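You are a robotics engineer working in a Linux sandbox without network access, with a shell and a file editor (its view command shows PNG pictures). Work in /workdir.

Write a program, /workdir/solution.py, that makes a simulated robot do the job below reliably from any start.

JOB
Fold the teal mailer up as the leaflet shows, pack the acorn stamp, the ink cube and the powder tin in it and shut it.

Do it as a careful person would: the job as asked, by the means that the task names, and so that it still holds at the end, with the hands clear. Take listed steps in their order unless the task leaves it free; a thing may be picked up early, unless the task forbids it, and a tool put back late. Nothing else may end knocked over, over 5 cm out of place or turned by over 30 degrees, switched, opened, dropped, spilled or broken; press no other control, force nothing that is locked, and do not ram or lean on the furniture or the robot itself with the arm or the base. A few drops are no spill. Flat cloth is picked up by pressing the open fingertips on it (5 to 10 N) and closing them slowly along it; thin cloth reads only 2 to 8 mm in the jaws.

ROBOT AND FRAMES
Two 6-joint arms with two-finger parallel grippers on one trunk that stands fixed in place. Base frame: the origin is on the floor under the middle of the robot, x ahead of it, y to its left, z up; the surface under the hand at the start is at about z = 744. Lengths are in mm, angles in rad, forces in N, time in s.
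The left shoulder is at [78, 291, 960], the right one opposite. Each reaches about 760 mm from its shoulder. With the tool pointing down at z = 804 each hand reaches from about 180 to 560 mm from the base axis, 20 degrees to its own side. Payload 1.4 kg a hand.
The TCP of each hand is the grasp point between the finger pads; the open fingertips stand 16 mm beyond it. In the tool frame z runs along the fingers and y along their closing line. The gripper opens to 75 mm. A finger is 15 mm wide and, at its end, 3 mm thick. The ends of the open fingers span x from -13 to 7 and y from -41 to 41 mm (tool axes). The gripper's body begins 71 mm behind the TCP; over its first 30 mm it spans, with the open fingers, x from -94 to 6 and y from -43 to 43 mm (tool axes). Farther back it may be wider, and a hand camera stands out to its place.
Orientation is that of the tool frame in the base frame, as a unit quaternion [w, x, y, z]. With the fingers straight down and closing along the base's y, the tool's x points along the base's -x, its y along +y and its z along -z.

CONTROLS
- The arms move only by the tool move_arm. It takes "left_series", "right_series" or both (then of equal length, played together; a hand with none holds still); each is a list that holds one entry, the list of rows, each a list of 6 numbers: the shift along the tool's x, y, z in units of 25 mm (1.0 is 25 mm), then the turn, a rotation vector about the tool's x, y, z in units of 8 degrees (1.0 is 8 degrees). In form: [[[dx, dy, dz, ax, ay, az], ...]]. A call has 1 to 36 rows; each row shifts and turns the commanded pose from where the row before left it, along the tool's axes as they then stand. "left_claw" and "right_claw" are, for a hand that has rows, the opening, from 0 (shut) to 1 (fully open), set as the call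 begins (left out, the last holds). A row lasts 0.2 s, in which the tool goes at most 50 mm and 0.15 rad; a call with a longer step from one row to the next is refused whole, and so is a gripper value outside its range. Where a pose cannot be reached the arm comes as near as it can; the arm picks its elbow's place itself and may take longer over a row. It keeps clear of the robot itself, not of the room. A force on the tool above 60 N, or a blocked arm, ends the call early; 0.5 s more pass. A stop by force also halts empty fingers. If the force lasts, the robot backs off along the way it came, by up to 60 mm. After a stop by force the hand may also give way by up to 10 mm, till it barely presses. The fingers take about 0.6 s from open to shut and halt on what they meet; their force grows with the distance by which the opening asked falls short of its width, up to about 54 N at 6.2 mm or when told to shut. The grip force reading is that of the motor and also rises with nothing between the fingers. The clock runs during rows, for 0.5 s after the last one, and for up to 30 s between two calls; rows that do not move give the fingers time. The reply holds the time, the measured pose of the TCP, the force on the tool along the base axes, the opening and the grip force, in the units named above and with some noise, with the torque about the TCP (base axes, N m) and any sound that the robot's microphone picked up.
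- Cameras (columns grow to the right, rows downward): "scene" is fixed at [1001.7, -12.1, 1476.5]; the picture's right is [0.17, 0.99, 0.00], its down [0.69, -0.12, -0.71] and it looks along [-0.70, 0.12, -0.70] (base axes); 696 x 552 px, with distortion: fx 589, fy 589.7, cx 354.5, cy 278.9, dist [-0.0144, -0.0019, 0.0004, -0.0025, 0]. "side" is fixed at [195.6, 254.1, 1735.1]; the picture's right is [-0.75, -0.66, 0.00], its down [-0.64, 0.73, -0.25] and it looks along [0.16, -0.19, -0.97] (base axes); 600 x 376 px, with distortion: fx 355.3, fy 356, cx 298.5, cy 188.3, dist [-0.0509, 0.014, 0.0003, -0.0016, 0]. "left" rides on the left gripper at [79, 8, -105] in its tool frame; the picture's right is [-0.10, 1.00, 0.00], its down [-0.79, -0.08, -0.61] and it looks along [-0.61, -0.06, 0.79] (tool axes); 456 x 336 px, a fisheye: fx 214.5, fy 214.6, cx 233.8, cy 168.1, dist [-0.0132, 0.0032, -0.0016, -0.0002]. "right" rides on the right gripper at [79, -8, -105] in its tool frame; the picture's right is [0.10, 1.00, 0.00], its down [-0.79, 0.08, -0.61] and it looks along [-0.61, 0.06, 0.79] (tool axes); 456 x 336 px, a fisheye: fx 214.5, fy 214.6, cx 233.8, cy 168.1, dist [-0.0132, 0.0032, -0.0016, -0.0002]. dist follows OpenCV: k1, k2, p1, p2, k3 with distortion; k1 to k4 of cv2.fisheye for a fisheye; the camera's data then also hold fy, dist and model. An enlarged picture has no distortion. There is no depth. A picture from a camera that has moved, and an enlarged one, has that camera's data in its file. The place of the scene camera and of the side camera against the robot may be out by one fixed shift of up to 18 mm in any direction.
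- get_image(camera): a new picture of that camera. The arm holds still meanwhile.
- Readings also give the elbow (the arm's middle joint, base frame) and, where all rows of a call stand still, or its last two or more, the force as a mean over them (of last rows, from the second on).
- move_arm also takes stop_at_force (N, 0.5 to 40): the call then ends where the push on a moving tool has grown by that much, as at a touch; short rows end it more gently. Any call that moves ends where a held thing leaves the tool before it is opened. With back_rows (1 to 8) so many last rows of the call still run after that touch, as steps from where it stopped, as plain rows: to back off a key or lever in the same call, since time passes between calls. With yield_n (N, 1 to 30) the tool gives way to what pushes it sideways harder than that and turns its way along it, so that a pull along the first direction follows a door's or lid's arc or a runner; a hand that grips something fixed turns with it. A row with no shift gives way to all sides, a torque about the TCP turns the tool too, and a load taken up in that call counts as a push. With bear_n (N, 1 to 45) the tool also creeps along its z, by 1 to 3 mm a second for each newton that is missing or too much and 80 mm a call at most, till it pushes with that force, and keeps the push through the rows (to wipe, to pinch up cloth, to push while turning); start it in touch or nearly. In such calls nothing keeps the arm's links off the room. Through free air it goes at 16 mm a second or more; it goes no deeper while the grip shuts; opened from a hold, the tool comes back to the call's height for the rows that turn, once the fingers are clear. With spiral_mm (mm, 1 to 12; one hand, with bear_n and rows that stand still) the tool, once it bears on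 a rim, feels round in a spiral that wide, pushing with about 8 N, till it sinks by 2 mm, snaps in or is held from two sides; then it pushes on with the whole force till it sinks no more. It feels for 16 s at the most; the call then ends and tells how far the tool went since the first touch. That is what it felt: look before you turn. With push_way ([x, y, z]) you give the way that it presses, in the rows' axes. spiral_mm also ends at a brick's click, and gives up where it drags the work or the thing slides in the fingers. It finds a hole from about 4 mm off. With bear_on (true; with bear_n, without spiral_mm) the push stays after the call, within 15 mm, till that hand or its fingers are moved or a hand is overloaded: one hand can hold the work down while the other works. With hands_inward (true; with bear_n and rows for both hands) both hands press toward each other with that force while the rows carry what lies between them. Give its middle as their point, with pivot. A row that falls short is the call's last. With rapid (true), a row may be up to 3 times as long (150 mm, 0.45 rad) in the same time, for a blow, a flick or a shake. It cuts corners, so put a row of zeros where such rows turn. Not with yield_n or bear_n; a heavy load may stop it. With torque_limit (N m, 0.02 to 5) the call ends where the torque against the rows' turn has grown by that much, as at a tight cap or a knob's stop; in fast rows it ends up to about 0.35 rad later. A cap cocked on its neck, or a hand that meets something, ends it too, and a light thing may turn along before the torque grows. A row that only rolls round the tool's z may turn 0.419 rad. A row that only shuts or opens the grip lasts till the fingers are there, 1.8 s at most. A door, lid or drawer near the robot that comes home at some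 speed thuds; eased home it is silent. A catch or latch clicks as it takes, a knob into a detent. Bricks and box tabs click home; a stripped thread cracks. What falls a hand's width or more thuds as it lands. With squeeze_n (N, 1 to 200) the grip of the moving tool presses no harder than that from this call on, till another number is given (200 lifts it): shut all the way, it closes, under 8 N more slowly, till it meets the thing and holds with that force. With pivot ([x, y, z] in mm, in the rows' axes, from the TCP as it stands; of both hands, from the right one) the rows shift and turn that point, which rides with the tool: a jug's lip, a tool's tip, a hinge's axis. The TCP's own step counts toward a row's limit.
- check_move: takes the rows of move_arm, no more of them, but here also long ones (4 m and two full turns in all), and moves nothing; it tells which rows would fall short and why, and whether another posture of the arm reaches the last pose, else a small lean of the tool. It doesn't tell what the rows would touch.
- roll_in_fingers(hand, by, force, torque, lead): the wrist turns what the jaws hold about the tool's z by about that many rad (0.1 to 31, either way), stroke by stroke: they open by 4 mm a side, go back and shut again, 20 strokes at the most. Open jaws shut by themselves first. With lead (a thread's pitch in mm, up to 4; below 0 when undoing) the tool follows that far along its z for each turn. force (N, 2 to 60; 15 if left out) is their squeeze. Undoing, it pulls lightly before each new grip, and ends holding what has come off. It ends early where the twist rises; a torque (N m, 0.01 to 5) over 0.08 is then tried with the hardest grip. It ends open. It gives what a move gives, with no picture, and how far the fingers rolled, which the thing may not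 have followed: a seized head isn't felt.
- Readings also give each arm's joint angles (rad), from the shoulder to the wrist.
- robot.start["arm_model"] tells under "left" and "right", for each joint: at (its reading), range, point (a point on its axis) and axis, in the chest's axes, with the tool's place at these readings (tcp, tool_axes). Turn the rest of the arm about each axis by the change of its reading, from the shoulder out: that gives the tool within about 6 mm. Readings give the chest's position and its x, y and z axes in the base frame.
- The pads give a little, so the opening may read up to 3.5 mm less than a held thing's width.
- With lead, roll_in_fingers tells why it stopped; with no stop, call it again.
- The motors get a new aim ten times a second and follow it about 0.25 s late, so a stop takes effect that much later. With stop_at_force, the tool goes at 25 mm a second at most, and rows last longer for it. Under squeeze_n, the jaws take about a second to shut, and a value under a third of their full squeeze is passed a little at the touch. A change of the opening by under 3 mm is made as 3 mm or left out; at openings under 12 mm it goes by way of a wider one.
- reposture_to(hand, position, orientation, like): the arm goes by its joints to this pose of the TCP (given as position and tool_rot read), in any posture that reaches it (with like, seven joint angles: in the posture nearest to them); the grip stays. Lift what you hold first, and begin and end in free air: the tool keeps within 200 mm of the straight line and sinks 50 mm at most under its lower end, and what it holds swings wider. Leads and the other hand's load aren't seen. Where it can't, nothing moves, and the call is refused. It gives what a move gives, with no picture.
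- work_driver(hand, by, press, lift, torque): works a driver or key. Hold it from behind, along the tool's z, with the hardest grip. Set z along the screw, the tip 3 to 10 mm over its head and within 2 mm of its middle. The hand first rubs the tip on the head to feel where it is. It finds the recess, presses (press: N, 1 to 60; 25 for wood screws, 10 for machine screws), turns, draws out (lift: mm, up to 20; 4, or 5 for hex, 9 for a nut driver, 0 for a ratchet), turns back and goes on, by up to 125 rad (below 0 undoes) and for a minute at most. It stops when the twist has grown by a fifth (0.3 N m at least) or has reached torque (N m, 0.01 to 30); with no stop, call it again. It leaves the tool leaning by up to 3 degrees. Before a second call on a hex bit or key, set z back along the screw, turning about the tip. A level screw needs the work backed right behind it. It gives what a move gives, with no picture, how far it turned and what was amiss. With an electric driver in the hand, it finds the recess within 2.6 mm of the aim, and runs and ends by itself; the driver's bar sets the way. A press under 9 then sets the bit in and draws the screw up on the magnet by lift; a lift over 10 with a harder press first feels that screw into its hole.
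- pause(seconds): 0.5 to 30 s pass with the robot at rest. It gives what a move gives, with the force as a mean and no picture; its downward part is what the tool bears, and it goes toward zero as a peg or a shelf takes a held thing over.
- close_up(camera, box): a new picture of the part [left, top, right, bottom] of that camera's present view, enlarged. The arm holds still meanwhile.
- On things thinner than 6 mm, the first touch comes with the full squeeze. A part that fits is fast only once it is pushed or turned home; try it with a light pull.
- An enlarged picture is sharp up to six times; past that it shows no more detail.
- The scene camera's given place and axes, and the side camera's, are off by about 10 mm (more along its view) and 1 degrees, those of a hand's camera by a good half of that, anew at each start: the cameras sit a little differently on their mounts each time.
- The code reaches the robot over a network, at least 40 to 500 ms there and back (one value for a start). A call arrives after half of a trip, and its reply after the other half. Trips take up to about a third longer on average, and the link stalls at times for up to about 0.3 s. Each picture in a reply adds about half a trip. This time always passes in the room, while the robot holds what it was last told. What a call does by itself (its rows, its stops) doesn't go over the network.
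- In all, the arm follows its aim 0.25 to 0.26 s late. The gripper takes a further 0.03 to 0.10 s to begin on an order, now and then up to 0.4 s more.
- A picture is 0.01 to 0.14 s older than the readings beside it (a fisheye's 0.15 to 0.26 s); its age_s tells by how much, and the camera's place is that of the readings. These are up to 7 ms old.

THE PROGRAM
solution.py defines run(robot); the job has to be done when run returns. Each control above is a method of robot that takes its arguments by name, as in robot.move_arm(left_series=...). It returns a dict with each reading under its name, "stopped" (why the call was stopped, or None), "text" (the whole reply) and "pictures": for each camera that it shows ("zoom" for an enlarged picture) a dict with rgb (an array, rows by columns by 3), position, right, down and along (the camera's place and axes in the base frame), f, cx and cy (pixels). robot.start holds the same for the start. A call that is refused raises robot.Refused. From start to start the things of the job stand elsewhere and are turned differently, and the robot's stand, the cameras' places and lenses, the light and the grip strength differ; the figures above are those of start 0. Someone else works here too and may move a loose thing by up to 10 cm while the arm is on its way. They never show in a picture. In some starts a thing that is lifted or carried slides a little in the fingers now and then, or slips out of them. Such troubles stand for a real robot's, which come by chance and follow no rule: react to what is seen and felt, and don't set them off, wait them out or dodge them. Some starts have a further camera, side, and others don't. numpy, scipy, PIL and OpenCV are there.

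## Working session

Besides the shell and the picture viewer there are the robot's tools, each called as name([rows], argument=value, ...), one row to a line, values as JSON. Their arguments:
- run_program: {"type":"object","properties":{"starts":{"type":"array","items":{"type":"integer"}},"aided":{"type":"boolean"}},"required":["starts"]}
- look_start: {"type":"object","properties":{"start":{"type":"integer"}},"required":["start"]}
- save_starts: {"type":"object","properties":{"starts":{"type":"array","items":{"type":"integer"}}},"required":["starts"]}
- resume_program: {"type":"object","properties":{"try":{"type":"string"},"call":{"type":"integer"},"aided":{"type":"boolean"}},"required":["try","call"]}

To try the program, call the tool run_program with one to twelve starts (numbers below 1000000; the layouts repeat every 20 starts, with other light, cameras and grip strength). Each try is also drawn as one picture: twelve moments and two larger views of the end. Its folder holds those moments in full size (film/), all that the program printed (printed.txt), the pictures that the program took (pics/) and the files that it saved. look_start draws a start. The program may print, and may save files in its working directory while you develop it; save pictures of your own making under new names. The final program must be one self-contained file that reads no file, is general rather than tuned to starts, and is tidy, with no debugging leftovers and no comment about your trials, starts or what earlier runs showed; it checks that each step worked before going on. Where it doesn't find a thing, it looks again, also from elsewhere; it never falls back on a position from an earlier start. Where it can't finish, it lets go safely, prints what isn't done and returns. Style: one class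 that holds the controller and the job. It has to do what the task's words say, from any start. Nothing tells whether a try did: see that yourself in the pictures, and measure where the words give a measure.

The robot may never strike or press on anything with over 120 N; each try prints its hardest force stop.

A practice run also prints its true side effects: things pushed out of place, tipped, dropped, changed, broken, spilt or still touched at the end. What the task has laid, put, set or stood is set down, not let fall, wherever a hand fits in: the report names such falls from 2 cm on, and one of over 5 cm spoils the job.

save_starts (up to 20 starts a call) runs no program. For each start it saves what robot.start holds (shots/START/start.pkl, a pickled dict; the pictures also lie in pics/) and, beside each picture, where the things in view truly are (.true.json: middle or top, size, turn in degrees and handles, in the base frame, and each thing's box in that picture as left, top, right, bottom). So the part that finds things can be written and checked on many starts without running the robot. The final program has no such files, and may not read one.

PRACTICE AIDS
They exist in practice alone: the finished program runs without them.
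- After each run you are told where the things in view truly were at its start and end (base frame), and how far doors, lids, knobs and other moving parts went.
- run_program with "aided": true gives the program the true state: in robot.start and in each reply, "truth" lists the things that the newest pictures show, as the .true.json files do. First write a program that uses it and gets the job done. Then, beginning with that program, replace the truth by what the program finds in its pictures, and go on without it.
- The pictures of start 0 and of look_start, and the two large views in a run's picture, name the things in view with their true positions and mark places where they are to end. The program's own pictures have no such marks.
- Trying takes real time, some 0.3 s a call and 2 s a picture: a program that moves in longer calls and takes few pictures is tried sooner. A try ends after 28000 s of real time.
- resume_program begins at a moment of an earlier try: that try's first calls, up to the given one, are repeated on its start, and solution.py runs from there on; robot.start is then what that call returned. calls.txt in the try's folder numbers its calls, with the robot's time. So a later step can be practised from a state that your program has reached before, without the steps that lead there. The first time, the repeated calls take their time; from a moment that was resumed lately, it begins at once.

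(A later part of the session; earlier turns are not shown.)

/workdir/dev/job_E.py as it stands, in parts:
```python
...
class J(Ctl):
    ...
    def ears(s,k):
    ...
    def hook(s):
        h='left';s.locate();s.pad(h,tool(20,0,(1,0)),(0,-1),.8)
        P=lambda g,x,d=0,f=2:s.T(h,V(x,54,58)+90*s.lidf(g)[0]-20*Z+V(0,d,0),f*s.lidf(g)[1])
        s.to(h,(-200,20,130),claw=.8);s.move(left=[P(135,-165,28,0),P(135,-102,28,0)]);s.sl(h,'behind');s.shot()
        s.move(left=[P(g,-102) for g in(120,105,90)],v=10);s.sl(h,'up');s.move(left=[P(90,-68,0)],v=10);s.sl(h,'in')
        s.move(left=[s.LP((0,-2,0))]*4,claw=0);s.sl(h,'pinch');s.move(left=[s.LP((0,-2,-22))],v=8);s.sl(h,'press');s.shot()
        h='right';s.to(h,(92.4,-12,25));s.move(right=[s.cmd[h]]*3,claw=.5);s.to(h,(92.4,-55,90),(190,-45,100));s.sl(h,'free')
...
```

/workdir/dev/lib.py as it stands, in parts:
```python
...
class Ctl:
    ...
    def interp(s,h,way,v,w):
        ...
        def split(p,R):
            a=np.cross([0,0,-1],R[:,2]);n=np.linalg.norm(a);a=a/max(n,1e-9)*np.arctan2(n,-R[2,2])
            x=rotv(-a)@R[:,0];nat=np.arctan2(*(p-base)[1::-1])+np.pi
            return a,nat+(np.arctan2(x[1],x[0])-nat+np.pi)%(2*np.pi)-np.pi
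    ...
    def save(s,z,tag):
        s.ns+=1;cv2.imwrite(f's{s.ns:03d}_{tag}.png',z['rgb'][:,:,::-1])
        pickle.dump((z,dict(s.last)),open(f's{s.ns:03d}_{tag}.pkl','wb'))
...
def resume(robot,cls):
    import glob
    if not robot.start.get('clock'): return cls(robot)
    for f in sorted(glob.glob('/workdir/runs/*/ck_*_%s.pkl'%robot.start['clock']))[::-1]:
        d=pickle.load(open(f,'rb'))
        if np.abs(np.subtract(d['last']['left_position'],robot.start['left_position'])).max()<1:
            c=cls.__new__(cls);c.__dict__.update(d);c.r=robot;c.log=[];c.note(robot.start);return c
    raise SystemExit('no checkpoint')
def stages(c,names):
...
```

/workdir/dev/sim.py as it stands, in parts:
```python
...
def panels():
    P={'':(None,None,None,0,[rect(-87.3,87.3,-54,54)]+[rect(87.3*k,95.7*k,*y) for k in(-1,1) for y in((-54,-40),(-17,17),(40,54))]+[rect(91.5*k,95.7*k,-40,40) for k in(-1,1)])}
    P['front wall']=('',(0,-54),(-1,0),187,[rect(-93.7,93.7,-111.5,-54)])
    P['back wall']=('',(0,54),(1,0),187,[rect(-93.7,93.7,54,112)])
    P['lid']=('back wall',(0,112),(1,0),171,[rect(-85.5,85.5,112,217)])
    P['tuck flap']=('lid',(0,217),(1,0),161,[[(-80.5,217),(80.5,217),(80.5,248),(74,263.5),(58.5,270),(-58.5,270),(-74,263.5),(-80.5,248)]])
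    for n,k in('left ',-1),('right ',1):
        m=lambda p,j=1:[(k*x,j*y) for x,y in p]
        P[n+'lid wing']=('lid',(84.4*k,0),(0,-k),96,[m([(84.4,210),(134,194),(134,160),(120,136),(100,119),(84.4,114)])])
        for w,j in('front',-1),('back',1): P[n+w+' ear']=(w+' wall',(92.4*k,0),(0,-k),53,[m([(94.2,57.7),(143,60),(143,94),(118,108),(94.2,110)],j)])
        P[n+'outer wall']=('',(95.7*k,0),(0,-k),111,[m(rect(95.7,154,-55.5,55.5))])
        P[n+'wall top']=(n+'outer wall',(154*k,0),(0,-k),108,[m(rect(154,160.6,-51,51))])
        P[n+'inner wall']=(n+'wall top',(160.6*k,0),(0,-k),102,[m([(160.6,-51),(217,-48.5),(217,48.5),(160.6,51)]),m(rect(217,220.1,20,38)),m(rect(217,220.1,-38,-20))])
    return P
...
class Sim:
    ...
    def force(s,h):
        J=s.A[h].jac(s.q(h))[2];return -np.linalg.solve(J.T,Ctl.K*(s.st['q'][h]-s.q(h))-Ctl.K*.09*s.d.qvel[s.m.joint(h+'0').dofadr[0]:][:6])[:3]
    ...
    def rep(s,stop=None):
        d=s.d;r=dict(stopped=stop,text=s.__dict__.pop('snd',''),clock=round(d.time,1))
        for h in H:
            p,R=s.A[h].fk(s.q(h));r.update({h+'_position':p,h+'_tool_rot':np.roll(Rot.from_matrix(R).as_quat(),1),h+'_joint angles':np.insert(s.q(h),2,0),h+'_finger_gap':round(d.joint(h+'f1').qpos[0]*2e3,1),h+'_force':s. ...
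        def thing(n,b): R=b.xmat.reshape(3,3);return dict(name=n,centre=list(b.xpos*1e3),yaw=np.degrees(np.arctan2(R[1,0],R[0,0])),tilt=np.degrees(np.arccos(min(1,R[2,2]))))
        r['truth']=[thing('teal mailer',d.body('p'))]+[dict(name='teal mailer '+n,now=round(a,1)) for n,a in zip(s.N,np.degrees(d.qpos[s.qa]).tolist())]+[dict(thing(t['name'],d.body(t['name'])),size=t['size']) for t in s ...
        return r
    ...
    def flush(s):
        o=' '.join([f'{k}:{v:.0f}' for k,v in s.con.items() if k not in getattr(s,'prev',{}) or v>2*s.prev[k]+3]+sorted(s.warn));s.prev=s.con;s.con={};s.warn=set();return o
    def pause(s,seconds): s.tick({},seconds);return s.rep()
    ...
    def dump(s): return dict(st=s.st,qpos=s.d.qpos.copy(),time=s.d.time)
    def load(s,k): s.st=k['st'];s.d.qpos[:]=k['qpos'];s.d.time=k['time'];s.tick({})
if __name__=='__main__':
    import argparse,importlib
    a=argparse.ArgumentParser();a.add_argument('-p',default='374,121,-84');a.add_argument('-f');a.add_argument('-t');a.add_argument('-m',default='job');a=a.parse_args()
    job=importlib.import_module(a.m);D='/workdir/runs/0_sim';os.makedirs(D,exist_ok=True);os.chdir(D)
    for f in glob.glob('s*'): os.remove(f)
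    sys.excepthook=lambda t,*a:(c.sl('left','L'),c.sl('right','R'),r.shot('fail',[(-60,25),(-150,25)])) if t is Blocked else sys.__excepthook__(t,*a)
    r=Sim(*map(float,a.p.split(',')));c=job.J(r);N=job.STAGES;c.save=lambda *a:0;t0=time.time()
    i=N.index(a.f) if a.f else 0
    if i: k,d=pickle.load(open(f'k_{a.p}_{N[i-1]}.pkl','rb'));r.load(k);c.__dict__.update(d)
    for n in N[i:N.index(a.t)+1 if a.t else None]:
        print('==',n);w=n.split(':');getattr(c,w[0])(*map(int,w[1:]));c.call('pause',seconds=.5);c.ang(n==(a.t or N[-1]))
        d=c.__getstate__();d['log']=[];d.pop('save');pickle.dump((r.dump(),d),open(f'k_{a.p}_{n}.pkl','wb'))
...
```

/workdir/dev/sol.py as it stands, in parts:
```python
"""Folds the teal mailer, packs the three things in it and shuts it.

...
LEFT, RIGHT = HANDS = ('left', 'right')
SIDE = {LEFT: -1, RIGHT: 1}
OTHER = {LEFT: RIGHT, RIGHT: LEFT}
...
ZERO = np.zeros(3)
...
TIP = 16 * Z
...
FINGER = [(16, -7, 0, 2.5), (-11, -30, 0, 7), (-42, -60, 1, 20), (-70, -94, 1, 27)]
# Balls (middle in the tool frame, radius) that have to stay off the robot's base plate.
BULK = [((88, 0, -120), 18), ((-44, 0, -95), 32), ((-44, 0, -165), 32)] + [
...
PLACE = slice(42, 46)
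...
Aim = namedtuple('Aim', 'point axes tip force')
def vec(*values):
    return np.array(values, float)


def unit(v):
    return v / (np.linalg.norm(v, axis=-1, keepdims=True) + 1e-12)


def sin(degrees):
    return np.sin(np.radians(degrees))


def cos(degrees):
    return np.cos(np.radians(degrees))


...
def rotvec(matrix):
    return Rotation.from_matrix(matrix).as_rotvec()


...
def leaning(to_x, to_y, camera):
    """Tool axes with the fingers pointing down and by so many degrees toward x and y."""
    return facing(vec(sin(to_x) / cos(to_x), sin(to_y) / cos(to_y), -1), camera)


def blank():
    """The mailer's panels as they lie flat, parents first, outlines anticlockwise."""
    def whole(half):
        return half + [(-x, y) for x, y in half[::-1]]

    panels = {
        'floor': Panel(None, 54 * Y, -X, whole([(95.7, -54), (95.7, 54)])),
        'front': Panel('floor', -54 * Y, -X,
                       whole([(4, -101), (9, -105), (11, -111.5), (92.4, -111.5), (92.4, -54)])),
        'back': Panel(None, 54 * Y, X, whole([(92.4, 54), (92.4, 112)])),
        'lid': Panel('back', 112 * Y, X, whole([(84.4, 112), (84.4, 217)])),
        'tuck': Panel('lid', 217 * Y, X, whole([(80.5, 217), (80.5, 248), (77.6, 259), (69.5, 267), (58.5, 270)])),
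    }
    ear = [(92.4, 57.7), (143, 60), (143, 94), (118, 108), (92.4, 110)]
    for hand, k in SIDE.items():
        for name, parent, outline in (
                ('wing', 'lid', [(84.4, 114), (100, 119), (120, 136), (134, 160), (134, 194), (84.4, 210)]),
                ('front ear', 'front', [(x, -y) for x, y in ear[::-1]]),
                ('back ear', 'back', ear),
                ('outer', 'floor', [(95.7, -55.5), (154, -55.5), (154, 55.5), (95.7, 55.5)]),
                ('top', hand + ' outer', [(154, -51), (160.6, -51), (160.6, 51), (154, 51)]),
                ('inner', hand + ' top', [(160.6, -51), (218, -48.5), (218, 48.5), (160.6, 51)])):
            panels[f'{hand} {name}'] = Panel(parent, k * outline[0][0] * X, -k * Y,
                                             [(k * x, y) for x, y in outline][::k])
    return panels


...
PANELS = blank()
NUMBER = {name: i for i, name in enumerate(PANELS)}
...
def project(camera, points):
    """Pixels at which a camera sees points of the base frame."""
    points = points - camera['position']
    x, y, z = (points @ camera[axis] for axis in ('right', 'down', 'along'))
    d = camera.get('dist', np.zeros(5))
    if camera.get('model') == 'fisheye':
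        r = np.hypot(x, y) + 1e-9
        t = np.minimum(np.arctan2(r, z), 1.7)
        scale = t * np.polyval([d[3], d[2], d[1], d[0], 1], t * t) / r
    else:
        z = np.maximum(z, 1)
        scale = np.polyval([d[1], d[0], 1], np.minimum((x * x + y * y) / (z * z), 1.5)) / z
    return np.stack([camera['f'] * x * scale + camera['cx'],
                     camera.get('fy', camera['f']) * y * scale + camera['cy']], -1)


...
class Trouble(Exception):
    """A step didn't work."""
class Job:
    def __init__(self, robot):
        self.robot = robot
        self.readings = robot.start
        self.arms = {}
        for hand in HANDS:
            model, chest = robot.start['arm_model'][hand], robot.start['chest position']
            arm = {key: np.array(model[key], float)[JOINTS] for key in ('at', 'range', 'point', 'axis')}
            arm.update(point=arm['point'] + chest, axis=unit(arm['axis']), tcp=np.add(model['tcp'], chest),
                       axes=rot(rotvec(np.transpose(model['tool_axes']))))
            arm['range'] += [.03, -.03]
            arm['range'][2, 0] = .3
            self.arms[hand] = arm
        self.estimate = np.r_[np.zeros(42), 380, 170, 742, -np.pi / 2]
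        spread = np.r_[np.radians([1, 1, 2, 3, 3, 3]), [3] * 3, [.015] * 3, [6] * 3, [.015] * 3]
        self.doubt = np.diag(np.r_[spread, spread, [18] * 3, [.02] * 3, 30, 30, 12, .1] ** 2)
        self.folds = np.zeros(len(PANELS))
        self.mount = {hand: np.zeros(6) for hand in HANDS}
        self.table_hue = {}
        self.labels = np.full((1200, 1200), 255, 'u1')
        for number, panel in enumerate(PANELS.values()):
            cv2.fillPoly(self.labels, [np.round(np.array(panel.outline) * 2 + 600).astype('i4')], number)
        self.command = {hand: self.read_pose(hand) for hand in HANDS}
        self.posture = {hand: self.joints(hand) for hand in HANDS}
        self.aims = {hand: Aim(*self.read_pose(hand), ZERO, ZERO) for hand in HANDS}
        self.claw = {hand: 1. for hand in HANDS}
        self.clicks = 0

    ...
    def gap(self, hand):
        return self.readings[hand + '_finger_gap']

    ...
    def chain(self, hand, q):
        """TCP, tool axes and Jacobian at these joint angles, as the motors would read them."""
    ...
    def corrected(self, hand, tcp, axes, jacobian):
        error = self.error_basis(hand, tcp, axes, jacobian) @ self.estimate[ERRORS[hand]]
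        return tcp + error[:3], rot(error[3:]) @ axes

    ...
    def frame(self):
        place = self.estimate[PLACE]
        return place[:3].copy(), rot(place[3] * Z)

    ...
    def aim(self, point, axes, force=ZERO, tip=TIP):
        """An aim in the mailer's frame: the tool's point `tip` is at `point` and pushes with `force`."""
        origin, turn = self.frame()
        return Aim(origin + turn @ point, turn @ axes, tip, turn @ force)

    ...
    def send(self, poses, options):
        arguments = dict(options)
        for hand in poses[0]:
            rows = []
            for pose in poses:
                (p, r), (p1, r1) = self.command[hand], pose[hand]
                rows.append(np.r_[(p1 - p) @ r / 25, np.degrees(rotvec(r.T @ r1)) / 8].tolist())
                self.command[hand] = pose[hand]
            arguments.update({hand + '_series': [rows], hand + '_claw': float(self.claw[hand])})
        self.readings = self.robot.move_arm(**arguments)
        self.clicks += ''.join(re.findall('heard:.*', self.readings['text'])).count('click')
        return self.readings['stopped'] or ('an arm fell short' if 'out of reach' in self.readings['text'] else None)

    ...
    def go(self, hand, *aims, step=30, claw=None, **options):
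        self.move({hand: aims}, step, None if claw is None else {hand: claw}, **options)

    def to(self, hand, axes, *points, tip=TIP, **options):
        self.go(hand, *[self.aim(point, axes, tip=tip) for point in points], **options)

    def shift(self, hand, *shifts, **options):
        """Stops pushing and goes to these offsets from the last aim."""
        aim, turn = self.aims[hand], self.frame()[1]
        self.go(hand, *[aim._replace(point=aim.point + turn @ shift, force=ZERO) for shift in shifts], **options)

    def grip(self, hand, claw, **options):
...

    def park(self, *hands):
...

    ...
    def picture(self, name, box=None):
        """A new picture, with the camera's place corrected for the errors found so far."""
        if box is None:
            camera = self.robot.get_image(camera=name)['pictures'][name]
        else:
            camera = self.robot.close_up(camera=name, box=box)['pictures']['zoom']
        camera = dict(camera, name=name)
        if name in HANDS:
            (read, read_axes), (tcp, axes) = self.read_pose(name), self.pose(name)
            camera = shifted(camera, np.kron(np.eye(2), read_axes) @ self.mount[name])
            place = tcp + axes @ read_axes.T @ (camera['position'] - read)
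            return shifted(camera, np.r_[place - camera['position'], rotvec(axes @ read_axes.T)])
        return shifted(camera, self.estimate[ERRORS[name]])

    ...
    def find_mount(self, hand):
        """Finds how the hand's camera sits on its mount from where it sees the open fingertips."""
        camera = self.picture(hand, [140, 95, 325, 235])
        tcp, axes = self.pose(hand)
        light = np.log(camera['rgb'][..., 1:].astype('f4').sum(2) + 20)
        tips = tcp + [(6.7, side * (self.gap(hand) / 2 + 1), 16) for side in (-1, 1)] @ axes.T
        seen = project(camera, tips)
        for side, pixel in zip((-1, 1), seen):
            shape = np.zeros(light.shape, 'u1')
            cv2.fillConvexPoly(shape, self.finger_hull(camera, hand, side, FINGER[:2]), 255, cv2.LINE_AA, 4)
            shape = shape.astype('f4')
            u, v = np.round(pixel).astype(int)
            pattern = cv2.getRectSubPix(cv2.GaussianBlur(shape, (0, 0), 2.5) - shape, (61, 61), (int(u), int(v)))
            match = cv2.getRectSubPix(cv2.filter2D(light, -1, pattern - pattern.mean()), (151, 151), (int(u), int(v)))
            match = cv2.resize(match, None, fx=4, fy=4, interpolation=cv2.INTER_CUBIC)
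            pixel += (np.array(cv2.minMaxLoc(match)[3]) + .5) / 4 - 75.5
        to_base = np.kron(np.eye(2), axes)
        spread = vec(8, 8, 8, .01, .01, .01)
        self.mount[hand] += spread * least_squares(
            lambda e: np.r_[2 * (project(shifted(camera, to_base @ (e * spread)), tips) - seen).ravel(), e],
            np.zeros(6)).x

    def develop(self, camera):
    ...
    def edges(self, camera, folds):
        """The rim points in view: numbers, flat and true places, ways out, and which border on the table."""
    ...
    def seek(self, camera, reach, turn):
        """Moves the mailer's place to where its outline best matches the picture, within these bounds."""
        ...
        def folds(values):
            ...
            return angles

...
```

```bash
cd /workdir/dev && python - <<'E'
s=open('sol.py').read()
def rep(a,b):
    global s
    assert s.count(a)==1,a
    s=s.replace(a,b)
rep("# Balls (middle","ROUNDING = np.array([.6, -.4, 2.4])    # the rounded fingertips lie so much beyond where their outline puts them\n# Balls (middle")
rep("            np.zeros(6)).x\n","            np.zeros(6)).x - np.r_[ROUNDING, ZERO]\n")
rep('''def blank():''','''def pad(axes, way, claw):
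    """The end of the finger that comes last when the open gripper goes this way."""
    return TIP - 37.5 * claw * np.sign(axes[:, 1] @ way) * Y


def swung(way, angle):
    """For a panel whose hinge lies this way from its edge: the way to the hinge, and onward, at this angle."""
    return way * cos(angle) - Z * sin(angle), way * sin(angle) + Z * cos(angle)


def blank():''')
s+='''
    def fold(self, name):
        return self.folds[NUMBER[name]]

    def expect(self, angles):
        for name, angle in angles.items():
            self.folds[NUMBER[name]] = angle

    def inspect(self, hand, spreads=None, slid=4, views=None):
        """Looks at the mailer from above, and from elsewhere if that picture doesn't fit."""
        k = SIDE[hand]
        for x, y, z in views or ((130, -20, 150), (170, 20, 170), (110, -50, 200)):
            self.to(hand, leaning(-20 * k, 10, -Y), (k * x, y, z))
            if self.look(hand, spreads, slid, search=True):
                return
        raise Trouble("the mailer doesn't look as it should")

    def check(self, name, least, most):
        if not least <= self.fold(name) <= most:
            raise Trouble(f'the {name} panel stands at {self.fold(name):.0f} degrees')

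    def calibrate(self, hand):
        """Learns an arm's errors by looking at the mailer with the wrist in various postures."""
        k = SIDE[hand]
        self.claw[hand] = 1.
        for number, (x, y, z, to_x, to_y, camera) in enumerate((
                (-20, 60, 130, 10, 10, -X), (-20, 130, 80, 15, 45, -X), (-20, 130, 80, 20, -10, -X),
                (-70, 45, 80, 15, 0, -k * Y), (30, 60, 70, 5, 35, -k * Y))):
            place = self.frame()[0]
            point = vec(np.clip(place[0], 340, 420) + x, place[1] - k * y, place[2] + z)
            self.go(hand, Aim(point, leaning(to_x, k * to_y, camera), TIP, ZERO))
            if number == 0:
                self.find_mount(hand)
            self.look(hand, slid=1, search=True)

    def find_mailer(self):
        self.park(*HANDS)
        scene = self.develop(self.picture('scene'))
        self.seek(scene, 200, 180)
        self.seek(scene, 15, 5)
        if not self.look('scene', slid=30, search=True):
            raise Trouble("the mailer isn't in view")
        self.calibrate(LEFT)

    # ---- Ways to handle card

    def hold(self, hand, x, y, force, axes):
        """Presses the mailer on the table with the shut fingertips."""
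        self.to(hand, axes, (x, y, 90), claw=0)
        self.look(hand)
        point = vec(x, y, 1.5 + abs(axes[2]) @ (6.7, 2.5, 0))
        self.to(hand, axes, point + 12 * Z)
        self.go(hand, *[self.aim(point, axes, -force * part * Z) for part in (0, .3, .6, 1)], step=10)

    def hold_floor(self, hand):
        k = SIDE[hand]
        if not self.aims[hand].force.any():
            self.hold(hand, 25 * k, 0, 33, leaning(-35 * k, 8, k * X))

    def unhold(self, hand, height=85):
        self.shift(hand, ZERO, step=12)
        self.shift(hand, height * Z)

    def lever_up(self, hand, hinge, way, radius, angle, camera, tilt=8, push=8, lift=2, press=4):
        """Sets a fingertip against the cut edge of a flat panel and swings the panel up by that edge."""
        axes = leaning(*tilt * way[:2], camera)
        at = partial(self.aim, axes=axes, tip=pad(axes, way, .7))
        edge = hinge - radius * way - Z
        self.go(hand, at(edge - 11 * way + 45 * Z), claw=.7)
        self.look(hand)
        self.go(hand, at(edge - 11 * way + 8 * Z))
        self.go(hand, at(edge - 11 * way), at(edge - 9 * way, force=-press * Z),
                at(edge, force=7 * way - press * Z), at(edge, force=push * way - 2 * Z), step=5)
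        arc = [at(hinge - Z - radius * inward, force=push * inward + lift * onward)
               for inward, onward in (swung(way, t) for t in np.arange(2, angle + 1, 2))]
        for part in filter(None, (arc[:8], arc[8:])):
            self.go(hand, *part, step=8)
            reached = self.tip(hand) - hinge
            if np.linalg.norm(reached) < radius - 8:
                break
        self.go(hand, at(hinge + unit(reached) * (radius + 12)), step=15)
        return np.linalg.norm(reached) > radius - 8

    def sweep(self, hand, axes, tip, hinge, way, radius, start, end, deep=0, push=0, **options):
        """Follows a panel's edge round its hinge, with the fingers `deep` past the edge."""
        fingers, aims = unit(way * (axes[:, 2] @ way) + Z * axes[2, 2]), []
        for t in np.linspace(start, end, int(abs(start - end) / 8) + 2):
            inward, onward = swung(way, t)
            point = hinge - radius * inward + deep * (fingers if fingers @ onward < 0 else inward) - 1.5 * onward
            aims.append(self.aim(point, axes, push * (onward + max(0, cos(t)) * inward), tip))
        self.go(hand, *aims, step=15, **options)

    # ---- Front and back walls

    def raise_front(self):
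        """Lifts floor and front wall about the back crease, pinches the wall, and lays the floor down again."""
        self.park(LEFT)
        self.calibrate(RIGHT)
        self.hold(RIGHT, 30, 100, 30, leaning(-35, -8, X))
        hinge, radius = vec(-45, 54, 0), 165.5
        for tilt, push in ((8, 8), (14, 8), (4, 7), (10, 11)):
            if self.lever_up(LEFT, hinge, Y, radius, 84, -X, tilt, push):
                break
        else:
            raise Trouble("the front edge doesn't come up")
        axes = leaning(0, 10, -X)
        follow = partial(self.sweep, LEFT, axes, pad(axes, Y, .7), hinge, Y)
        follow(radius + 16, 84, 55)
        self.expect({'floor': 40})
        self.look(LEFT, {'floor': 12, 'front': 4})
        follow(radius + 20, 55, self.fold('floor') - 10)
        follow(radius, self.fold('floor'), 80, 24, 2)

        def wall(floor, slope):
            point = hinge - 108 * swung(Y, floor)[0] - 31 * swung(Y, slope)[0]
            return self.aim(point, leaning(0, 90 - slope, -X))

        self.go(LEFT, *[wall(82, 82)] * 4, claw=0)
        if not 1 < self.gap(LEFT) < 5:
            raise Trouble("the front wall isn't between the fingers")
        self.go(LEFT, *[wall(floor, 84) for floor in (72, 62, 52, 42)], step=15)
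        self.unhold(RIGHT, 30)
        self.shift(RIGHT, vec(170, -50, 100))
        self.go(LEFT, *[wall(floor, 88) for floor in (32, 22, 12, 0)],
                *[wall(0, slope) for slope in (100, 110, 120, 105, 90)], step=15)
        self.expect({'floor': 0, 'front': 90, 'back': 36, 'lid': -3})
        self.inspect(RIGHT, {'back': 12, 'lid': 4, 'front': 5})
        self.hold(RIGHT, 135, 0, 40, leaning(-36, 8, -Y))
        self.go(LEFT, wall(0, 78), wall(0, 65), step=15)
        self.grip(LEFT, .5)
        self.expect({'front': 60})
        self.shift(LEFT, vec(0, -22, 48))

    def crease_front(self):
        """Bends the front wall flat onto the floor, so that it springs back to upright."""
        axes, hinge = leaning(22, 10, -X), vec(-25, -54, 0)
        tip = pad(axes, Y, .5)

        def over(angle, force=0):
            push = 4 * sin(angle) * Y - force * Z if force else ZERO
            return self.aim(hinge + 3 * Z - 45 * swung(Y, angle)[0], axes, push, tip)

        self.to(LEFT, axes, (-25, -105, 75), tip=tip, claw=.5)
        self.look(LEFT, {'front': 8})
        self.to(LEFT, axes, (-25, -105, 25), tip=tip)
        self.sweep(LEFT, axes, tip, hinge, Y, 57.5, 50, 135, 16, 4)
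        self.go(LEFT, over(145, 15), over(160, 25), over(168, 35), over(169, 37), step=6)
        self.go(LEFT, over(140), over(110), over(80), step=12)
        self.to(LEFT, axes, (-25, -70, 100), tip=tip)
        self.expect({'front': 89, 'left front ear': -40, 'right front ear': -40})

    def raise_back(self):
        """Takes the lid by its wing and cranks the back wall over, with the lid kept upright."""
        axes, hinge = leaning(15, 0, X), vec(-100, 54, 0)
        tip = pad(axes, -Y, .8)
        self.to(LEFT, leaning(15, 10, -Y), (-110, 0, 160))
        self.look(LEFT, {'back': 8, 'lid': 4, 'front': 8})
        start = self.fold('back') - 3
        behind = hinge - 151 * swung(-Y, start)[0] + vec(-7, 22, -18)
        self.to(LEFT, axes, (-107, 110, behind[2] + 65), behind + 60 * Z, behind, tip=tip, claw=.8)
        self.sweep(LEFT, axes, tip, hinge, -Y, 151, start, 80, 20, 2)

        def crank(wall, lid, press=0, push=0):
            inward, onward = swung(-Y, wall)
            return self.aim(hinge - 58 * inward - 25 * swung(-Y, lid)[0], leaning(15, lid - 90, X),
                            push * onward - press * Z, TIP + 43 * vec(-sin(15), 0, cos(15)))

        self.go(LEFT, *[crank(83, 83, 0, 4)] * 4, claw=0)
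        if not 1 < self.gap(LEFT) < 5:
            raise Trouble("the lid's wing isn't between the fingers")
        self.go(LEFT, crank(100, 98, 0, 4), crank(115, 110, 0, 5), crank(130, 115, 0, 7), crank(145, 108, 3, 9),
                crank(158, 98, 12, 9), crank(166, 90, 22, 9), step=8)
        self.go(LEFT, crank(150, 90, 0, 6), crank(130, 85, 0, 4), crank(110, 80, 0, 2), crank(100, 78), step=8)
        self.grip(LEFT, .6)
        self.shift(LEFT, vec(-70, 0, 30), vec(-100, -50, 30))
        self.expect({'back': 86, 'lid': -35, 'left back ear': -40, 'right back ear': -40})
        self.unhold(RIGHT)

    def fold_ears(self, hand):
        """Bends the two ears of one side far in, so that they spring back to a right angle."""
        k = SIDE[hand]
        self.inspect(hand)
        self.to(hand, leaning(-25 * k, 0, -Y), (200 * k, -20, 110), claw=0)
        self.hold_floor(OTHER[hand])

        def push(j, angle, clear=4, axes=None):
            along, onward = vec(k * cos(angle), -j * sin(angle), 0), vec(-k * sin(angle), -j * cos(angle), 0)
            point = vec(92.4 * k, 55 * j, np.interp(angle, [-10, 105, 166], [12, 30, 24]) + 2 * (clear > 6))
            point += (37 * along if angle > 0 else 50 * along - 13 * k * X) - clear * onward
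            if axes is None:
                axes = leaning(-36 * k, np.interp(angle, [50, 120], [0, 18] if j > 0 else [10, 0]), k * X)
            return self.aim(point, axes, 2 * onward)

        low = leaning(-60 * k, 0, -Y)
        self.to(hand, low, (190 * k, 90, 60))
        self.look(hand)
        self.to(hand, low, (160 * k, 115, 20))
        self.go(hand, push(1, -40, 30, low), *[push(1, t, 7, low) for t in np.linspace(-40, 85, 10)], step=12)
        self.to(hand, low, (135 * k, 70, 24), (175 * k, 70, 60), (175 * k, 60, 80))
        self.expect({hand + ' back ear': 35})
        for j, start, name in ((1, 15, ' back ear'), (-1, -40, ' front ear')):
            steep = leaning(-36 * k, 0, k * X)
            self.to(hand, steep, (165 * k, 60 * j, 70))
            self.look(hand, {hand + name: 10})
            self.to(hand, steep, (152 * k, (70 - start) * j, 25))
            self.go(hand, push(j, start, 20), *[push(j, t) for t in np.linspace(start, 166, 20)], step=12)
            self.go(hand, *[push(j, t) for t in (140, 110, 80, 55)], step=15)
            self.to(hand, steep, (150 * k, 10 * j, 40), (160 * k, 0, 70))
            self.expect({hand + name: 85})

    def square_walls(self):
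        """Nudges the front and back walls upright, so that the side walls pass over the ears."""
        axes = leaning(36, 0, -X)
        self.to(LEFT, axes, (-170, -60, 45), (-130, -90, 45), (-75, -90, 42))
        self.to(LEFT, axes, (-75, -52, 42), step=12)
        self.to(LEFT, axes, (-75, -80, 42), (-150, -80, 60), (-200, 0, 80))
        axes = leaning(68, 0, -Y)
        self.to(LEFT, axes, (-190, 80, 60))
        self.look(LEFT)
        self.to(LEFT, axes, (-150, 88, 28), (-78, 88, 28))
        self.to(LEFT, axes, (-78, 50, 28), step=12)
        self.to(LEFT, axes, (-78, 80, 28), (-150, 85, 28), (-190, 60, 80))

    # ---- Side walls

    def raise_side(self, hand):
        """Lifts the inner wall, pinches it, and sets the creases above and below the outer wall."""
        k = SIDE[hand]
        way, hinge = -k * X, vec(154 * k, -6, 0)
        if self.aims[hand].force.any():
            self.unhold(hand)
        self.to(hand, leaning(0, 0, -Y), (230 * k, -6, 90))
        self.hold_floor(OTHER[hand])
        for tilt, push in ((8, 8), (14, 8), (4, 7), (10, 11)):
            if self.lever_up(hand, hinge, way, 64, 56, -Y, tilt, push, 1.6):
                break
        else:
            raise Trouble("the side's edge doesn't come up")
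        axes = leaning(-25 * k, 12, -Y)
        follow = partial(self.sweep, hand, axes, pad(axes, way, .6), hinge, way)
        follow(82, 56, 20, 15, claw=.6)
        follow(64, 24, 62, 22, 1.6)

        def wall(outer, inner, push=0):
            inward = swung(way, outer)[0]
            point = vec(95.7 * k, -8, 0) - 58.3 * inward - 42 * swung(way, inner)[0]
            return self.aim(point, leaning(k * (inner - 90), 15, -Y), push * inward)

        self.go(hand, *[wall(3, 65)] * 4, claw=0)
        if not 1 < self.gap(hand) < 5:
            raise Trouble("the inner wall isn't between the fingers")
        self.go(hand, wall(3, 70, 6), wall(3, 90, 8), wall(3, 112, 8), step=10)
        self.go(hand, wall(30, 112, 3), wall(55, 112), wall(80, 112), step=10)
        self.go(hand, wall(40, 90), step=10)
        self.grip(hand, .5)
        self.shift(hand, vec(0, -10, 40))

    def crease_side(self, hand):
        """Bends the wall's top and its foot further, so that the side stands like a tent."""
        k = SIDE[hand]

        def at(x, z, inward=0, down=0):
            return self.aim((k * x, -8, z), leaning(-10 * k, 20, -Y), vec(-k * inward, 0, -down))

        self.go(hand, at(200, 100), at(190, 60), claw=0)
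        self.go(hand, at(150, 58, 2), at(135, 55, 4, 3), at(128, 40, 4, 6), at(130, 25, 5, 8), at(132, 16, 7, 9), step=8)
        self.go(hand, at(130, 30), at(130, 60), at(160, 75), step=8)
        axes = leaning(-45 * k, 20, -Y)
        self.to(hand, axes, (190 * k, -8, 60), (180 * k, -8, 12))
        follow = partial(self.sweep, hand, axes, TIP, vec(95.7 * k, -8, 0), -k * X, 60)
        follow(20, 92, 14, 2)
        follow(92, 35, 14)
        self.to(hand, axes, (190 * k, -8, 30))

    def roll_side(self, hand):
        """Gathers the tent between the fingers, squeezes it and strokes it down till its tabs click."""
        k, clicks = SIDE[hand], self.clicks
        axes = leaning(-45 * k, 22, -Y)
        self.to(hand, axes, (230 * k, -10, 120), (215 * k, -10, 28), tip=pad(axes, -k * X, .75), claw=.75)
        for tilt, claw, x, z in ((45, .75, 128, 28), (40, .72, 113, 37), (35, .7, 98, 40), (20, .65, 98, 35),
                                 (10, .56, 98, 30), (3, .42, 98, 28), (0, .28, 97, 28)):
            axes = leaning(-tilt * k, 15, -Y)
            self.to(hand, axes, (x * k, -5, z), tip=pad(axes, -k * X, claw), step=8, claw=claw)
        self.to(hand, axes, *[(92.4 * k, -5, 28)] * 4, claw=0)
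        self.grip(hand, 0, squeeze_n=10)
        self.to(hand, axes, (92.4 * k, -5, 0), step=5)
        self.to(hand, axes, (92.4 * k, -5, 12), claw=.35, squeeze_n=200)
        self.to(hand, axes, (92.4 * k, -15, 80), (200 * k, -15, 100))
        if self.clicks == clicks:
            raise Trouble("the tabs didn't click")
        self.expect({hand + ' outer': 90, hand + ' top': 82, hand + ' inner': 98})

    def steps(self):
        yield 'find the mailer', self.find_mailer
        yield 'raise the front wall', self.raise_front
        yield 'crease the front wall', self.crease_front
        yield 'raise the back wall', self.raise_back
        for hand in (RIGHT, LEFT):
            yield f'fold the {hand} ears', partial(self.fold_ears, hand)
        yield 'square the walls', self.square_walls
        for hand in HANDS:
            yield f'raise the {hand} side', partial(self.raise_side, hand)
            yield f'crease the {hand} side', partial(self.crease_side, hand)
            yield f'roll the {hand} side', partial(self.roll_side, hand)
'''
s=s.replace('''        k = SIDE[hand]
        self.inspect(hand)
        self.to(hand, leaning(-25''','''        k = SIDE[hand]
        if self.aims[hand].force.any():
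            self.unhold(hand)
        self.inspect(hand, {'front': 6, 'back': 6, 'lid': 10})
        self.to(hand, leaning(-25''')
open('sol.py','w').write(s)
E
cat > hook.py <<'E'
"""development wrapper round sol.Job: logging, checkpoints, truth"""
import sys,os,glob,pickle,time
import sol
from sol import *
np.set_printoptions(precision=1,suppress=True,linewidth=200)
TN={'front':'front wall','back':'back wall','lid':'lid','tuck':'tuck flap'}
for h in HANDS: TN.update({h+' wing':h+' lid wing',h+' front ear':h+' front ear',h+' back ear':h+' back ear',h+' outer':h+' outer wall',h+' top':h+' wall top',h+' inner':h+' inner wall'})
short=lambda n:''.join(w[0] for w in n.split())
I=lambda v:' '.join(str(int(round(x))) for x in v)
class Proxy:
    def __init__(s,r,job): s.r=r;s.job=job;s.start=r.start;s.Refused=r.Refused
    def __getattr__(s,n):
        def f(**k):
            r=getattr(s.r,n)(**k);s.job.n+=1;s.job.note(r);return r
        return f
LOW={'move','go','to','shift','grip','sweep','hold','unhold','hold_floor','look','inspect','where','park','f','<lambda>'}
class Dev(Job):
    cheat=False;quiet=False
    def __init__(s,robot):
        s.n=0;s.truth={};s.old={};s.done=[];s.nl=0;super().__init__(robot);s.attach(robot);s.z0=s.truth['']['centre'][2] if s.truth else 0
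    def attach(s,r): s.sim=r if type(r).__name__=='Sim' else None;s.robot=Proxy(r,s);s.note(r.start)
    def state(s): return {k:v for k,v in s.__dict__.items() if k not in('robot','sim','labels','cam','debug')}
    def note(s,r):
        for t in r.get('truth') or []: s.truth[t['name'].replace('teal mailer','').strip()]=t
    def where(s):
        f=sys._getframe(1)
        while f.f_code.co_name in LOW: f=f.f_back
        return f.f_lineno
    def ang(s,full=False):
        if not s.truth: return ''
        d={short(k):round(t['now']) for k,t in s.truth.items() if 'now' in t}
        t=s.truth[''];d.update(zip(['X','Y','Z','yaw','tilt'],map(round,list(t['centre'])+[t['yaw'],t['tilt']])))
        old={} if full else s.old;ch={k:v for k,v in d.items() if abs(v-old.get(k,0))>1};s.old={**old,**ch}
        return ' '.join(f'{k}={v}' for k,v in ch.items())+(' {'+s.sim.flush()+'}' if s.sim else '').replace(' {}','')
    def send(s,poses,options):
        r=super().send(poses,options)
        if r: print('  STOP',s.n,r[:70],*[l[:200] for l in s.readings['text'].split('\n') if 'out of reach' in l])
        for l in s.readings['text'].split('\n'):
            if l.startswith('heard'): print('  ',l)
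        return r
    def solve(s,h,aim,q):
        q,p=super().solve(h,aim,q);t,R=s.corrected(h,*s.chain(h,q))
        s.give=np.maximum(s.give,[np.linalg.norm(t+R@aim.tip-aim.point),np.degrees(np.linalg.norm(rotvec(R@aim.axes.T)))]);return q,p
    give=np.zeros(2)
    def move(s,aims,*a,**k):
        s.give=np.zeros(2)
        try: super().move(aims,*a,**k)
        finally:
            o,Q=s.frame();an=s.ang();t=''
            for h in aims:
                e=s.tip(h)-(s.aims[h].point-o)@Q
                if an or not s.sim or abs(e).max()>5: t+=f' {h[0].upper()} {I(s.tip(h))} e {I(e)} F {I(s.readings[h+"_force"]@Q)} g{s.gap(h):.0f}'
            if s.give[0]>2 or s.give[1]>5: t+=' GIVE '+I(s.give)
            if t and not s.quiet: print(f' {s.where()}'+('' if s.sim else f'#{s.n}')+t,'|',an)
    def true_place(s):
        t=s.truth[''];a=np.radians(t['yaw']);a+=round((s.estimate[PLACE][3]-a)/np.pi)*np.pi
        return np.r_[t['centre'][:2],s.z0,a]
    def true_folds(s): return np.array([s.truth['']['tilt']*(s.fold('floor')>0)]+[s.truth.get(TN[n],{}).get('now',0)*(n!='back' or s.fold('floor')==0) for n in list(PANELS)[1:]])
    def develop(s,c): s.cam=super().develop(c);return s.cam
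    def fit(s,*a): r=super().fit(*a);s.shares.append(r[3]);return r
    def look(s,name,spreads=None,*a,**k):
        if s.sim:
            if not s.fold('floor'): s.estimate[PLACE]=s.true_place()
            s.folds=s.true_folds();return True
        s.shares=[];pre=pickle.dumps(s.state());p0=s.estimate[PLACE].copy();t0=s.tip(name) if name in HANDS else ZERO
        ok=super().look(name,spreads,*a,**k);s.nl+=1
        pickle.dump((pre,s.raw,(name,spreads,a,k),s.truth),open(f'look{s.nl:03d}.pkl','wb'))
        cv2.imwrite(f's{s.nl:03d}_{s.where()}.png',s.overlay(s.raw,name))
        tf=s.true_folds() if s.truth else s.folds
        if not s.quiet: print(f' {s.where()} look{s.nl} {name[0].upper()}','/'.join('%.2f'%x for x in s.shares),'' if ok else 'BAD','d',I((s.estimate[PLACE]-p0)*[1,1,1,57]),'tip',I(s.tip(name)-t0) if name in HANDS else '',*[f'{short(n)}={s.fold(n):.0f}({tf[NUMBER[n]]:.0f})' for n in spreads or {}])
        return ok
    def picture(s,name,box=None):
        class R:
            def get_image(_,**k): r=real.get_image(**k);s.raw=r['pictures'][name];return r
            def close_up(_,**k): r=real.close_up(**k);s.raw=r['pictures']['zoom'];return r
        real=s.robot;s.robot=R()
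        try: return super().picture(name,box)
        finally: s.robot=real
    def placed(s,raw,name):
        class R: get_image=staticmethod(lambda **k:dict(pictures={name:raw}))
        real=s.robot;s.robot=R
        try: return Job.picture(s,name)
        finally: s.robot=real
    def overlay(s,raw,name):
        c=s.placed(raw,name);_,_,P,_,outer=s.edges(c,s.folds);im=cv2.resize(raw['rgb'][...,::-1],None,fx=2,fy=2,interpolation=cv2.INTER_CUBIC)
        for p,o in zip(project(c,P),outer): cv2.circle(im,tuple(np.clip(p*2+1,-9,9999).astype(int).tolist()),1,(0,0,255) if o else (0,255,255),-1)
        return im
    def state(s): return {k:v for k,v in s.__dict__.items() if k not in('robot','sim','labels','cam','debug','raw')}
    def calibrate(s,h):
        if not s.sim: super().calibrate(h)
    def find_mailer(s):
        if s.sim: s.park(*HANDS);s.look('scene')
        else: super().find_mailer()
    def shot(s,views=((-60,25),),r=200,cam=None):
        if s.sim: return s.sim.shot('',views)
        cam=cam or ('side' if 'side' in s.cams else 'scene');c=s.cams[cam];P=s.frame()[0]+40*Z;u,v=project(c,P);r=r*c['f']/np.linalg.norm(P-c['position']);H,W=c['shape'];a=r*W/H
        s.nl+=1;cv2.imwrite(f'c{s.nl:03d}.png',s.robot.close_up(camera=cam,box=[int(max(0,u-a)),int(max(0,v-r)),int(min(W,u+a)),int(min(H,v+r))])['pictures']['zoom']['rgb'][...,::-1])
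def start(robot,cls=Dev):
    if not robot.start.get('clock'):
        j=cls(robot);j.cams={n:dict(c,rgb=0,shape=c['rgb'].shape[:2]) for n,c in robot.start['pictures'].items()};j.st={k:v for k,v in robot.start.items() if k!='pictures'};return j
    for f in sorted(glob.glob('/workdir/runs/*/ck_*_%s.pkl'%robot.start['clock']))[::-1]:
        d=pickle.load(open(f,'rb'))
        if np.abs(np.subtract(d['readings']['left_position'],robot.start['left_position'])).max()<.3: return revive(d,robot,cls)
    raise SystemExit('no checkpoint')
def revive(d,robot=None,cls=Dev):
    class R: start=d['st'];Refused=ValueError
    j=cls(R);j.__dict__.update(d);j.attach(robot or R);return j
def play(j,last=None,save=None):
    for i,(name,step) in enumerate(j.steps()):
        if name in j.done: continue
        print(f'== {i} {name}, from call {j.n}')
        try: j.attempt(step) if hasattr(j,'attempt') else step()
        except Trouble as e:
            j.shot([(-60,25),(-150,25)],260);print('FAILED',i,name,e);return False
        j.done.append(name);j.readings=j.robot.pause(seconds=.5);print('  ',j.ang(True))
        if save: save(i)
        else: pickle.dump(j.state(),open(f'ck_{j.n}_{j.readings["clock"]}.pkl','wb'))
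        if i==last: break
    print('OK to',i,'call',j.n,'clock',j.readings['clock']);return True
E
python - <<'E'
s=open('sim.py').read()
s=s[:s.index("if __name__")]+'''if __name__=='__main__':
    import argparse,importlib
    a=argparse.ArgumentParser();a.add_argument('-p',default='374,121,-84');a.add_argument('-f',type=int,default=0);a.add_argument('-t',type=int);a.add_argument('-m',default='hook');a=a.parse_args()
    import hook;mod=importlib.import_module(a.m);D='/workdir/runs/0_sim';os.makedirs(D,exist_ok=True);os.chdir(D)
    for f in glob.glob('s*'): os.remove(f)
    r=Sim(*map(float,a.p.split(',')));t0=time.time()
    if a.f: k,d=pickle.load(open(f'k_{a.p}_{a.f-1}.pkl','rb'));r.load(k);r.start=r.rep();j=hook.revive(d,r,mod.Dev)
    else: j=hook.start(r,mod.Dev)
    hook.play(j,a.t,lambda i:pickle.dump((r.dump(),j.state()),open(f'k_{a.p}_{i}.pkl','wb')))
    print('real',round(time.time()-t0))
'''
open('sim.py','w').write(s)
E
cat > s <<'E'
#!/bin/bash
cd /workdir/dev; OMP_NUM_THREADS=1 python sim.py "$@" 2>&1 | cut -c1-${W:-170}
E
rm -f ../runs/0_sim/k_*; ./s -t 3
```

```text
== 0 find the mailer, from call 0
 92 L -229 -80 192 e 1 0 0 F 3 -1 -1 g75 R 471 -80 192 e 1 0 0 F 2 1 0 g75 | X=374 Y=121 Z=737 yaw=-84
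   X=374 Y=121 Z=737 yaw=-84
== 1 raise the front wall, from call 2
  STOP 6 force
 661 R 32 99 6 e 2 -1 0 F -2 3 0 g-4 |  {Rpad+/bw:6 Rpad-/bw:3 !FORCE}
FAILED 1 raise the front wall force
real 1
```

```bash
cd /workdir/dev && cat > /tmp/t.py <<'E'
import sys;sys.path.insert(0,'/workdir/dev')
import sim,hook
from sol import *
r=sim.Sim(374,121,-84);j=hook.start(r);j.find_mailer()
o=r.tick
def tick(q,T=.2):
    o(q,T);print(np.degrees(r.st['q']['right']),np.degrees(r.q('right')),r.force('right'))
j.to('right',leaning(-35,-8,X),(30,100,90),claw=0)
r.tick=tick
print(np.degrees(j.arms['right']['range'].T))
try: j.hold(RIGHT, 30, 100, 30, leaning(-35, -8, X))
except Trouble: pass
E
python /tmp/t.py
```

```text
 92 L -229 -80 192 e 1 0 0 F 3 -1 -1 g75 R 471 -80 192 e 1 0 0 F 2 1 0 g75 | X=374 Y=121 Z=737 yaw=-84
[[-146.3  -86.3   17.2  -86.3    3.7 -116.3]
 [ 171.3  116.3  173.3   86.3  176.3  116.3]]
[ 36.9  75.8  17.9  68.1  57.  -50.5] [ 36.9  75.7  17.9  68.4  57.2 -50.4] [-16.6 -11.2  -3.7]
[ 36.9  75.8  17.9  68.1  57.  -50.5] [ 36.9  75.7  17.9  68.3  57.1 -50.4] [-4.4 -3.2 -0.9]
[ 37.   78.   18.7  66.2  57.  -51. ] [ 36.9  77.   18.3  67.1  57.1 -50.6] [30.8 18.8  7.6]
[ 37.   80.6  18.7  64.4  57.  -51.3] [ 36.9  79.5  18.6  65.4  57.1 -51. ] [30.5 18.6  5.2]
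[ 37.   83.3  18.7  62.4  57.  -51.6] [ 36.9  82.1  18.6  63.5  57.  -51.3] [11.9  7.   1.4]
[ 37.   83.3  18.7  62.4  57.  -51.6] [ 36.9  83.2  18.7  62.7  57.  -51.4] [-7.8 -5.3  0.1]
[ 37.   84.   18.7  61.8  57.  -51.6] [ 36.9  83.6  18.7  62.3  57.  -51.5] [-20.2 -13.1  -0.6]
[ 37.   84.6  18.6  61.3  57.  -51.7] [ 36.9  84.3  18.7  61.8  57.  -51.5] [-19.7 -12.7  -0.4]
[ 37.   85.1  18.9  62.   58.4 -51.9] [ 36.9  84.6  18.7  61.7  57.2 -51.6] [4.9 2.8 5.1]
[ 37.   85.9  18.7  62.9  59.9 -52. ] [ 37.   84.7  18.5  61.8  57.2 -51.6] [-72.4 -46.    5.5]
[ 37.   84.7  18.5  61.8  57.2 -51.6] [ 36.9  84.7  18.5  61.8  57.2 -51.5] [3.3 2.  0.5]
  STOP 5 force
 11 R 32 99 6 e 2 -1 0 F -2 3 0 g-4 |  {Rpad+/bw:6 Rpad-/bw:3 !FORCE}
```

```bash
cd /workdir/dev && sed -i "s/arm\['range'\]\[2, 0\] = .3/arm['range'][2, 0] = .6/" sol.py && ./s -t 3
```

```text
== 0 find the mailer, from call 0
 92 L -229 -80 192 e 1 0 0 F 3 -1 -1 g75 R 471 -80 192 e 1 0 0 F 2 1 0 g75 | X=374 Y=121 Z=737 yaw=-84
   X=374 Y=121 Z=737 yaw=-84
== 1 raise the front wall, from call 2
 661 GIVE 0 6 | 
 661 R 32 99 5 e 2 -1 -1 F -3 7 30 g-4 |  {Rpad+/bw:27 Rpad-/bw:14}
 634 L -43 -111 -1 e 2 0 0 F 1 -10 2 g53 |  {Lpad-/table:4 Lpad-/fw:6}
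 639 L -46 -103 44 e -1 2 0 F 1 -9 -1 g53 | fw=3 bw=14 X=377 Y=123 Z=751 tilt=15
 639 L -44 37 164 e 1 0 0 F -1 -5 7 g53 | bw=82 X=422 Y=127 Z=790 tilt=82
 643 L -44 37 176 e 0 1 -1 F -1 0 -1 g52 | fw=0 bw=33 X=384 Y=124 Z=767 tilt=34
 674 L -41 29 139 e 4 1 0 F 0 -5 -1 g53 | fw=3 bw=78 X=419 Y=127 Z=790 tilt=79 {Lpad-/fw:5}
 680 L -44 31 136 e 1 -4 -1 F 2 0 0 g0 | fw=5 {Lpad-/fw:42 Lpad+/fw:41 Lfin-/fw:16 Lfin+/fw:8}
FAILED 1 raise the front wall the front wall isn't between the fingers
real 3
```

```bash
cd /workdir/dev && sed -i "s/round(d.joint(h+'f1').qpos\[0\]\*2e3,1)/round((d.joint(h+'f1').qpos[0]+d.joint(h+'f-1').qpos[0])*1e3,1)/" sim.py && ./s -t 1 | tail -3
```

```text
 680 L -44 31 136 e 1 -4 -1 F 2 0 0 g0 | fw=5 {Lpad-/fw:42 Lpad+/fw:41 Lfin-/fw:16 Lfin+/fw:8}
FAILED 1 raise the front wall the front wall isn't between the fingers
real 3
```

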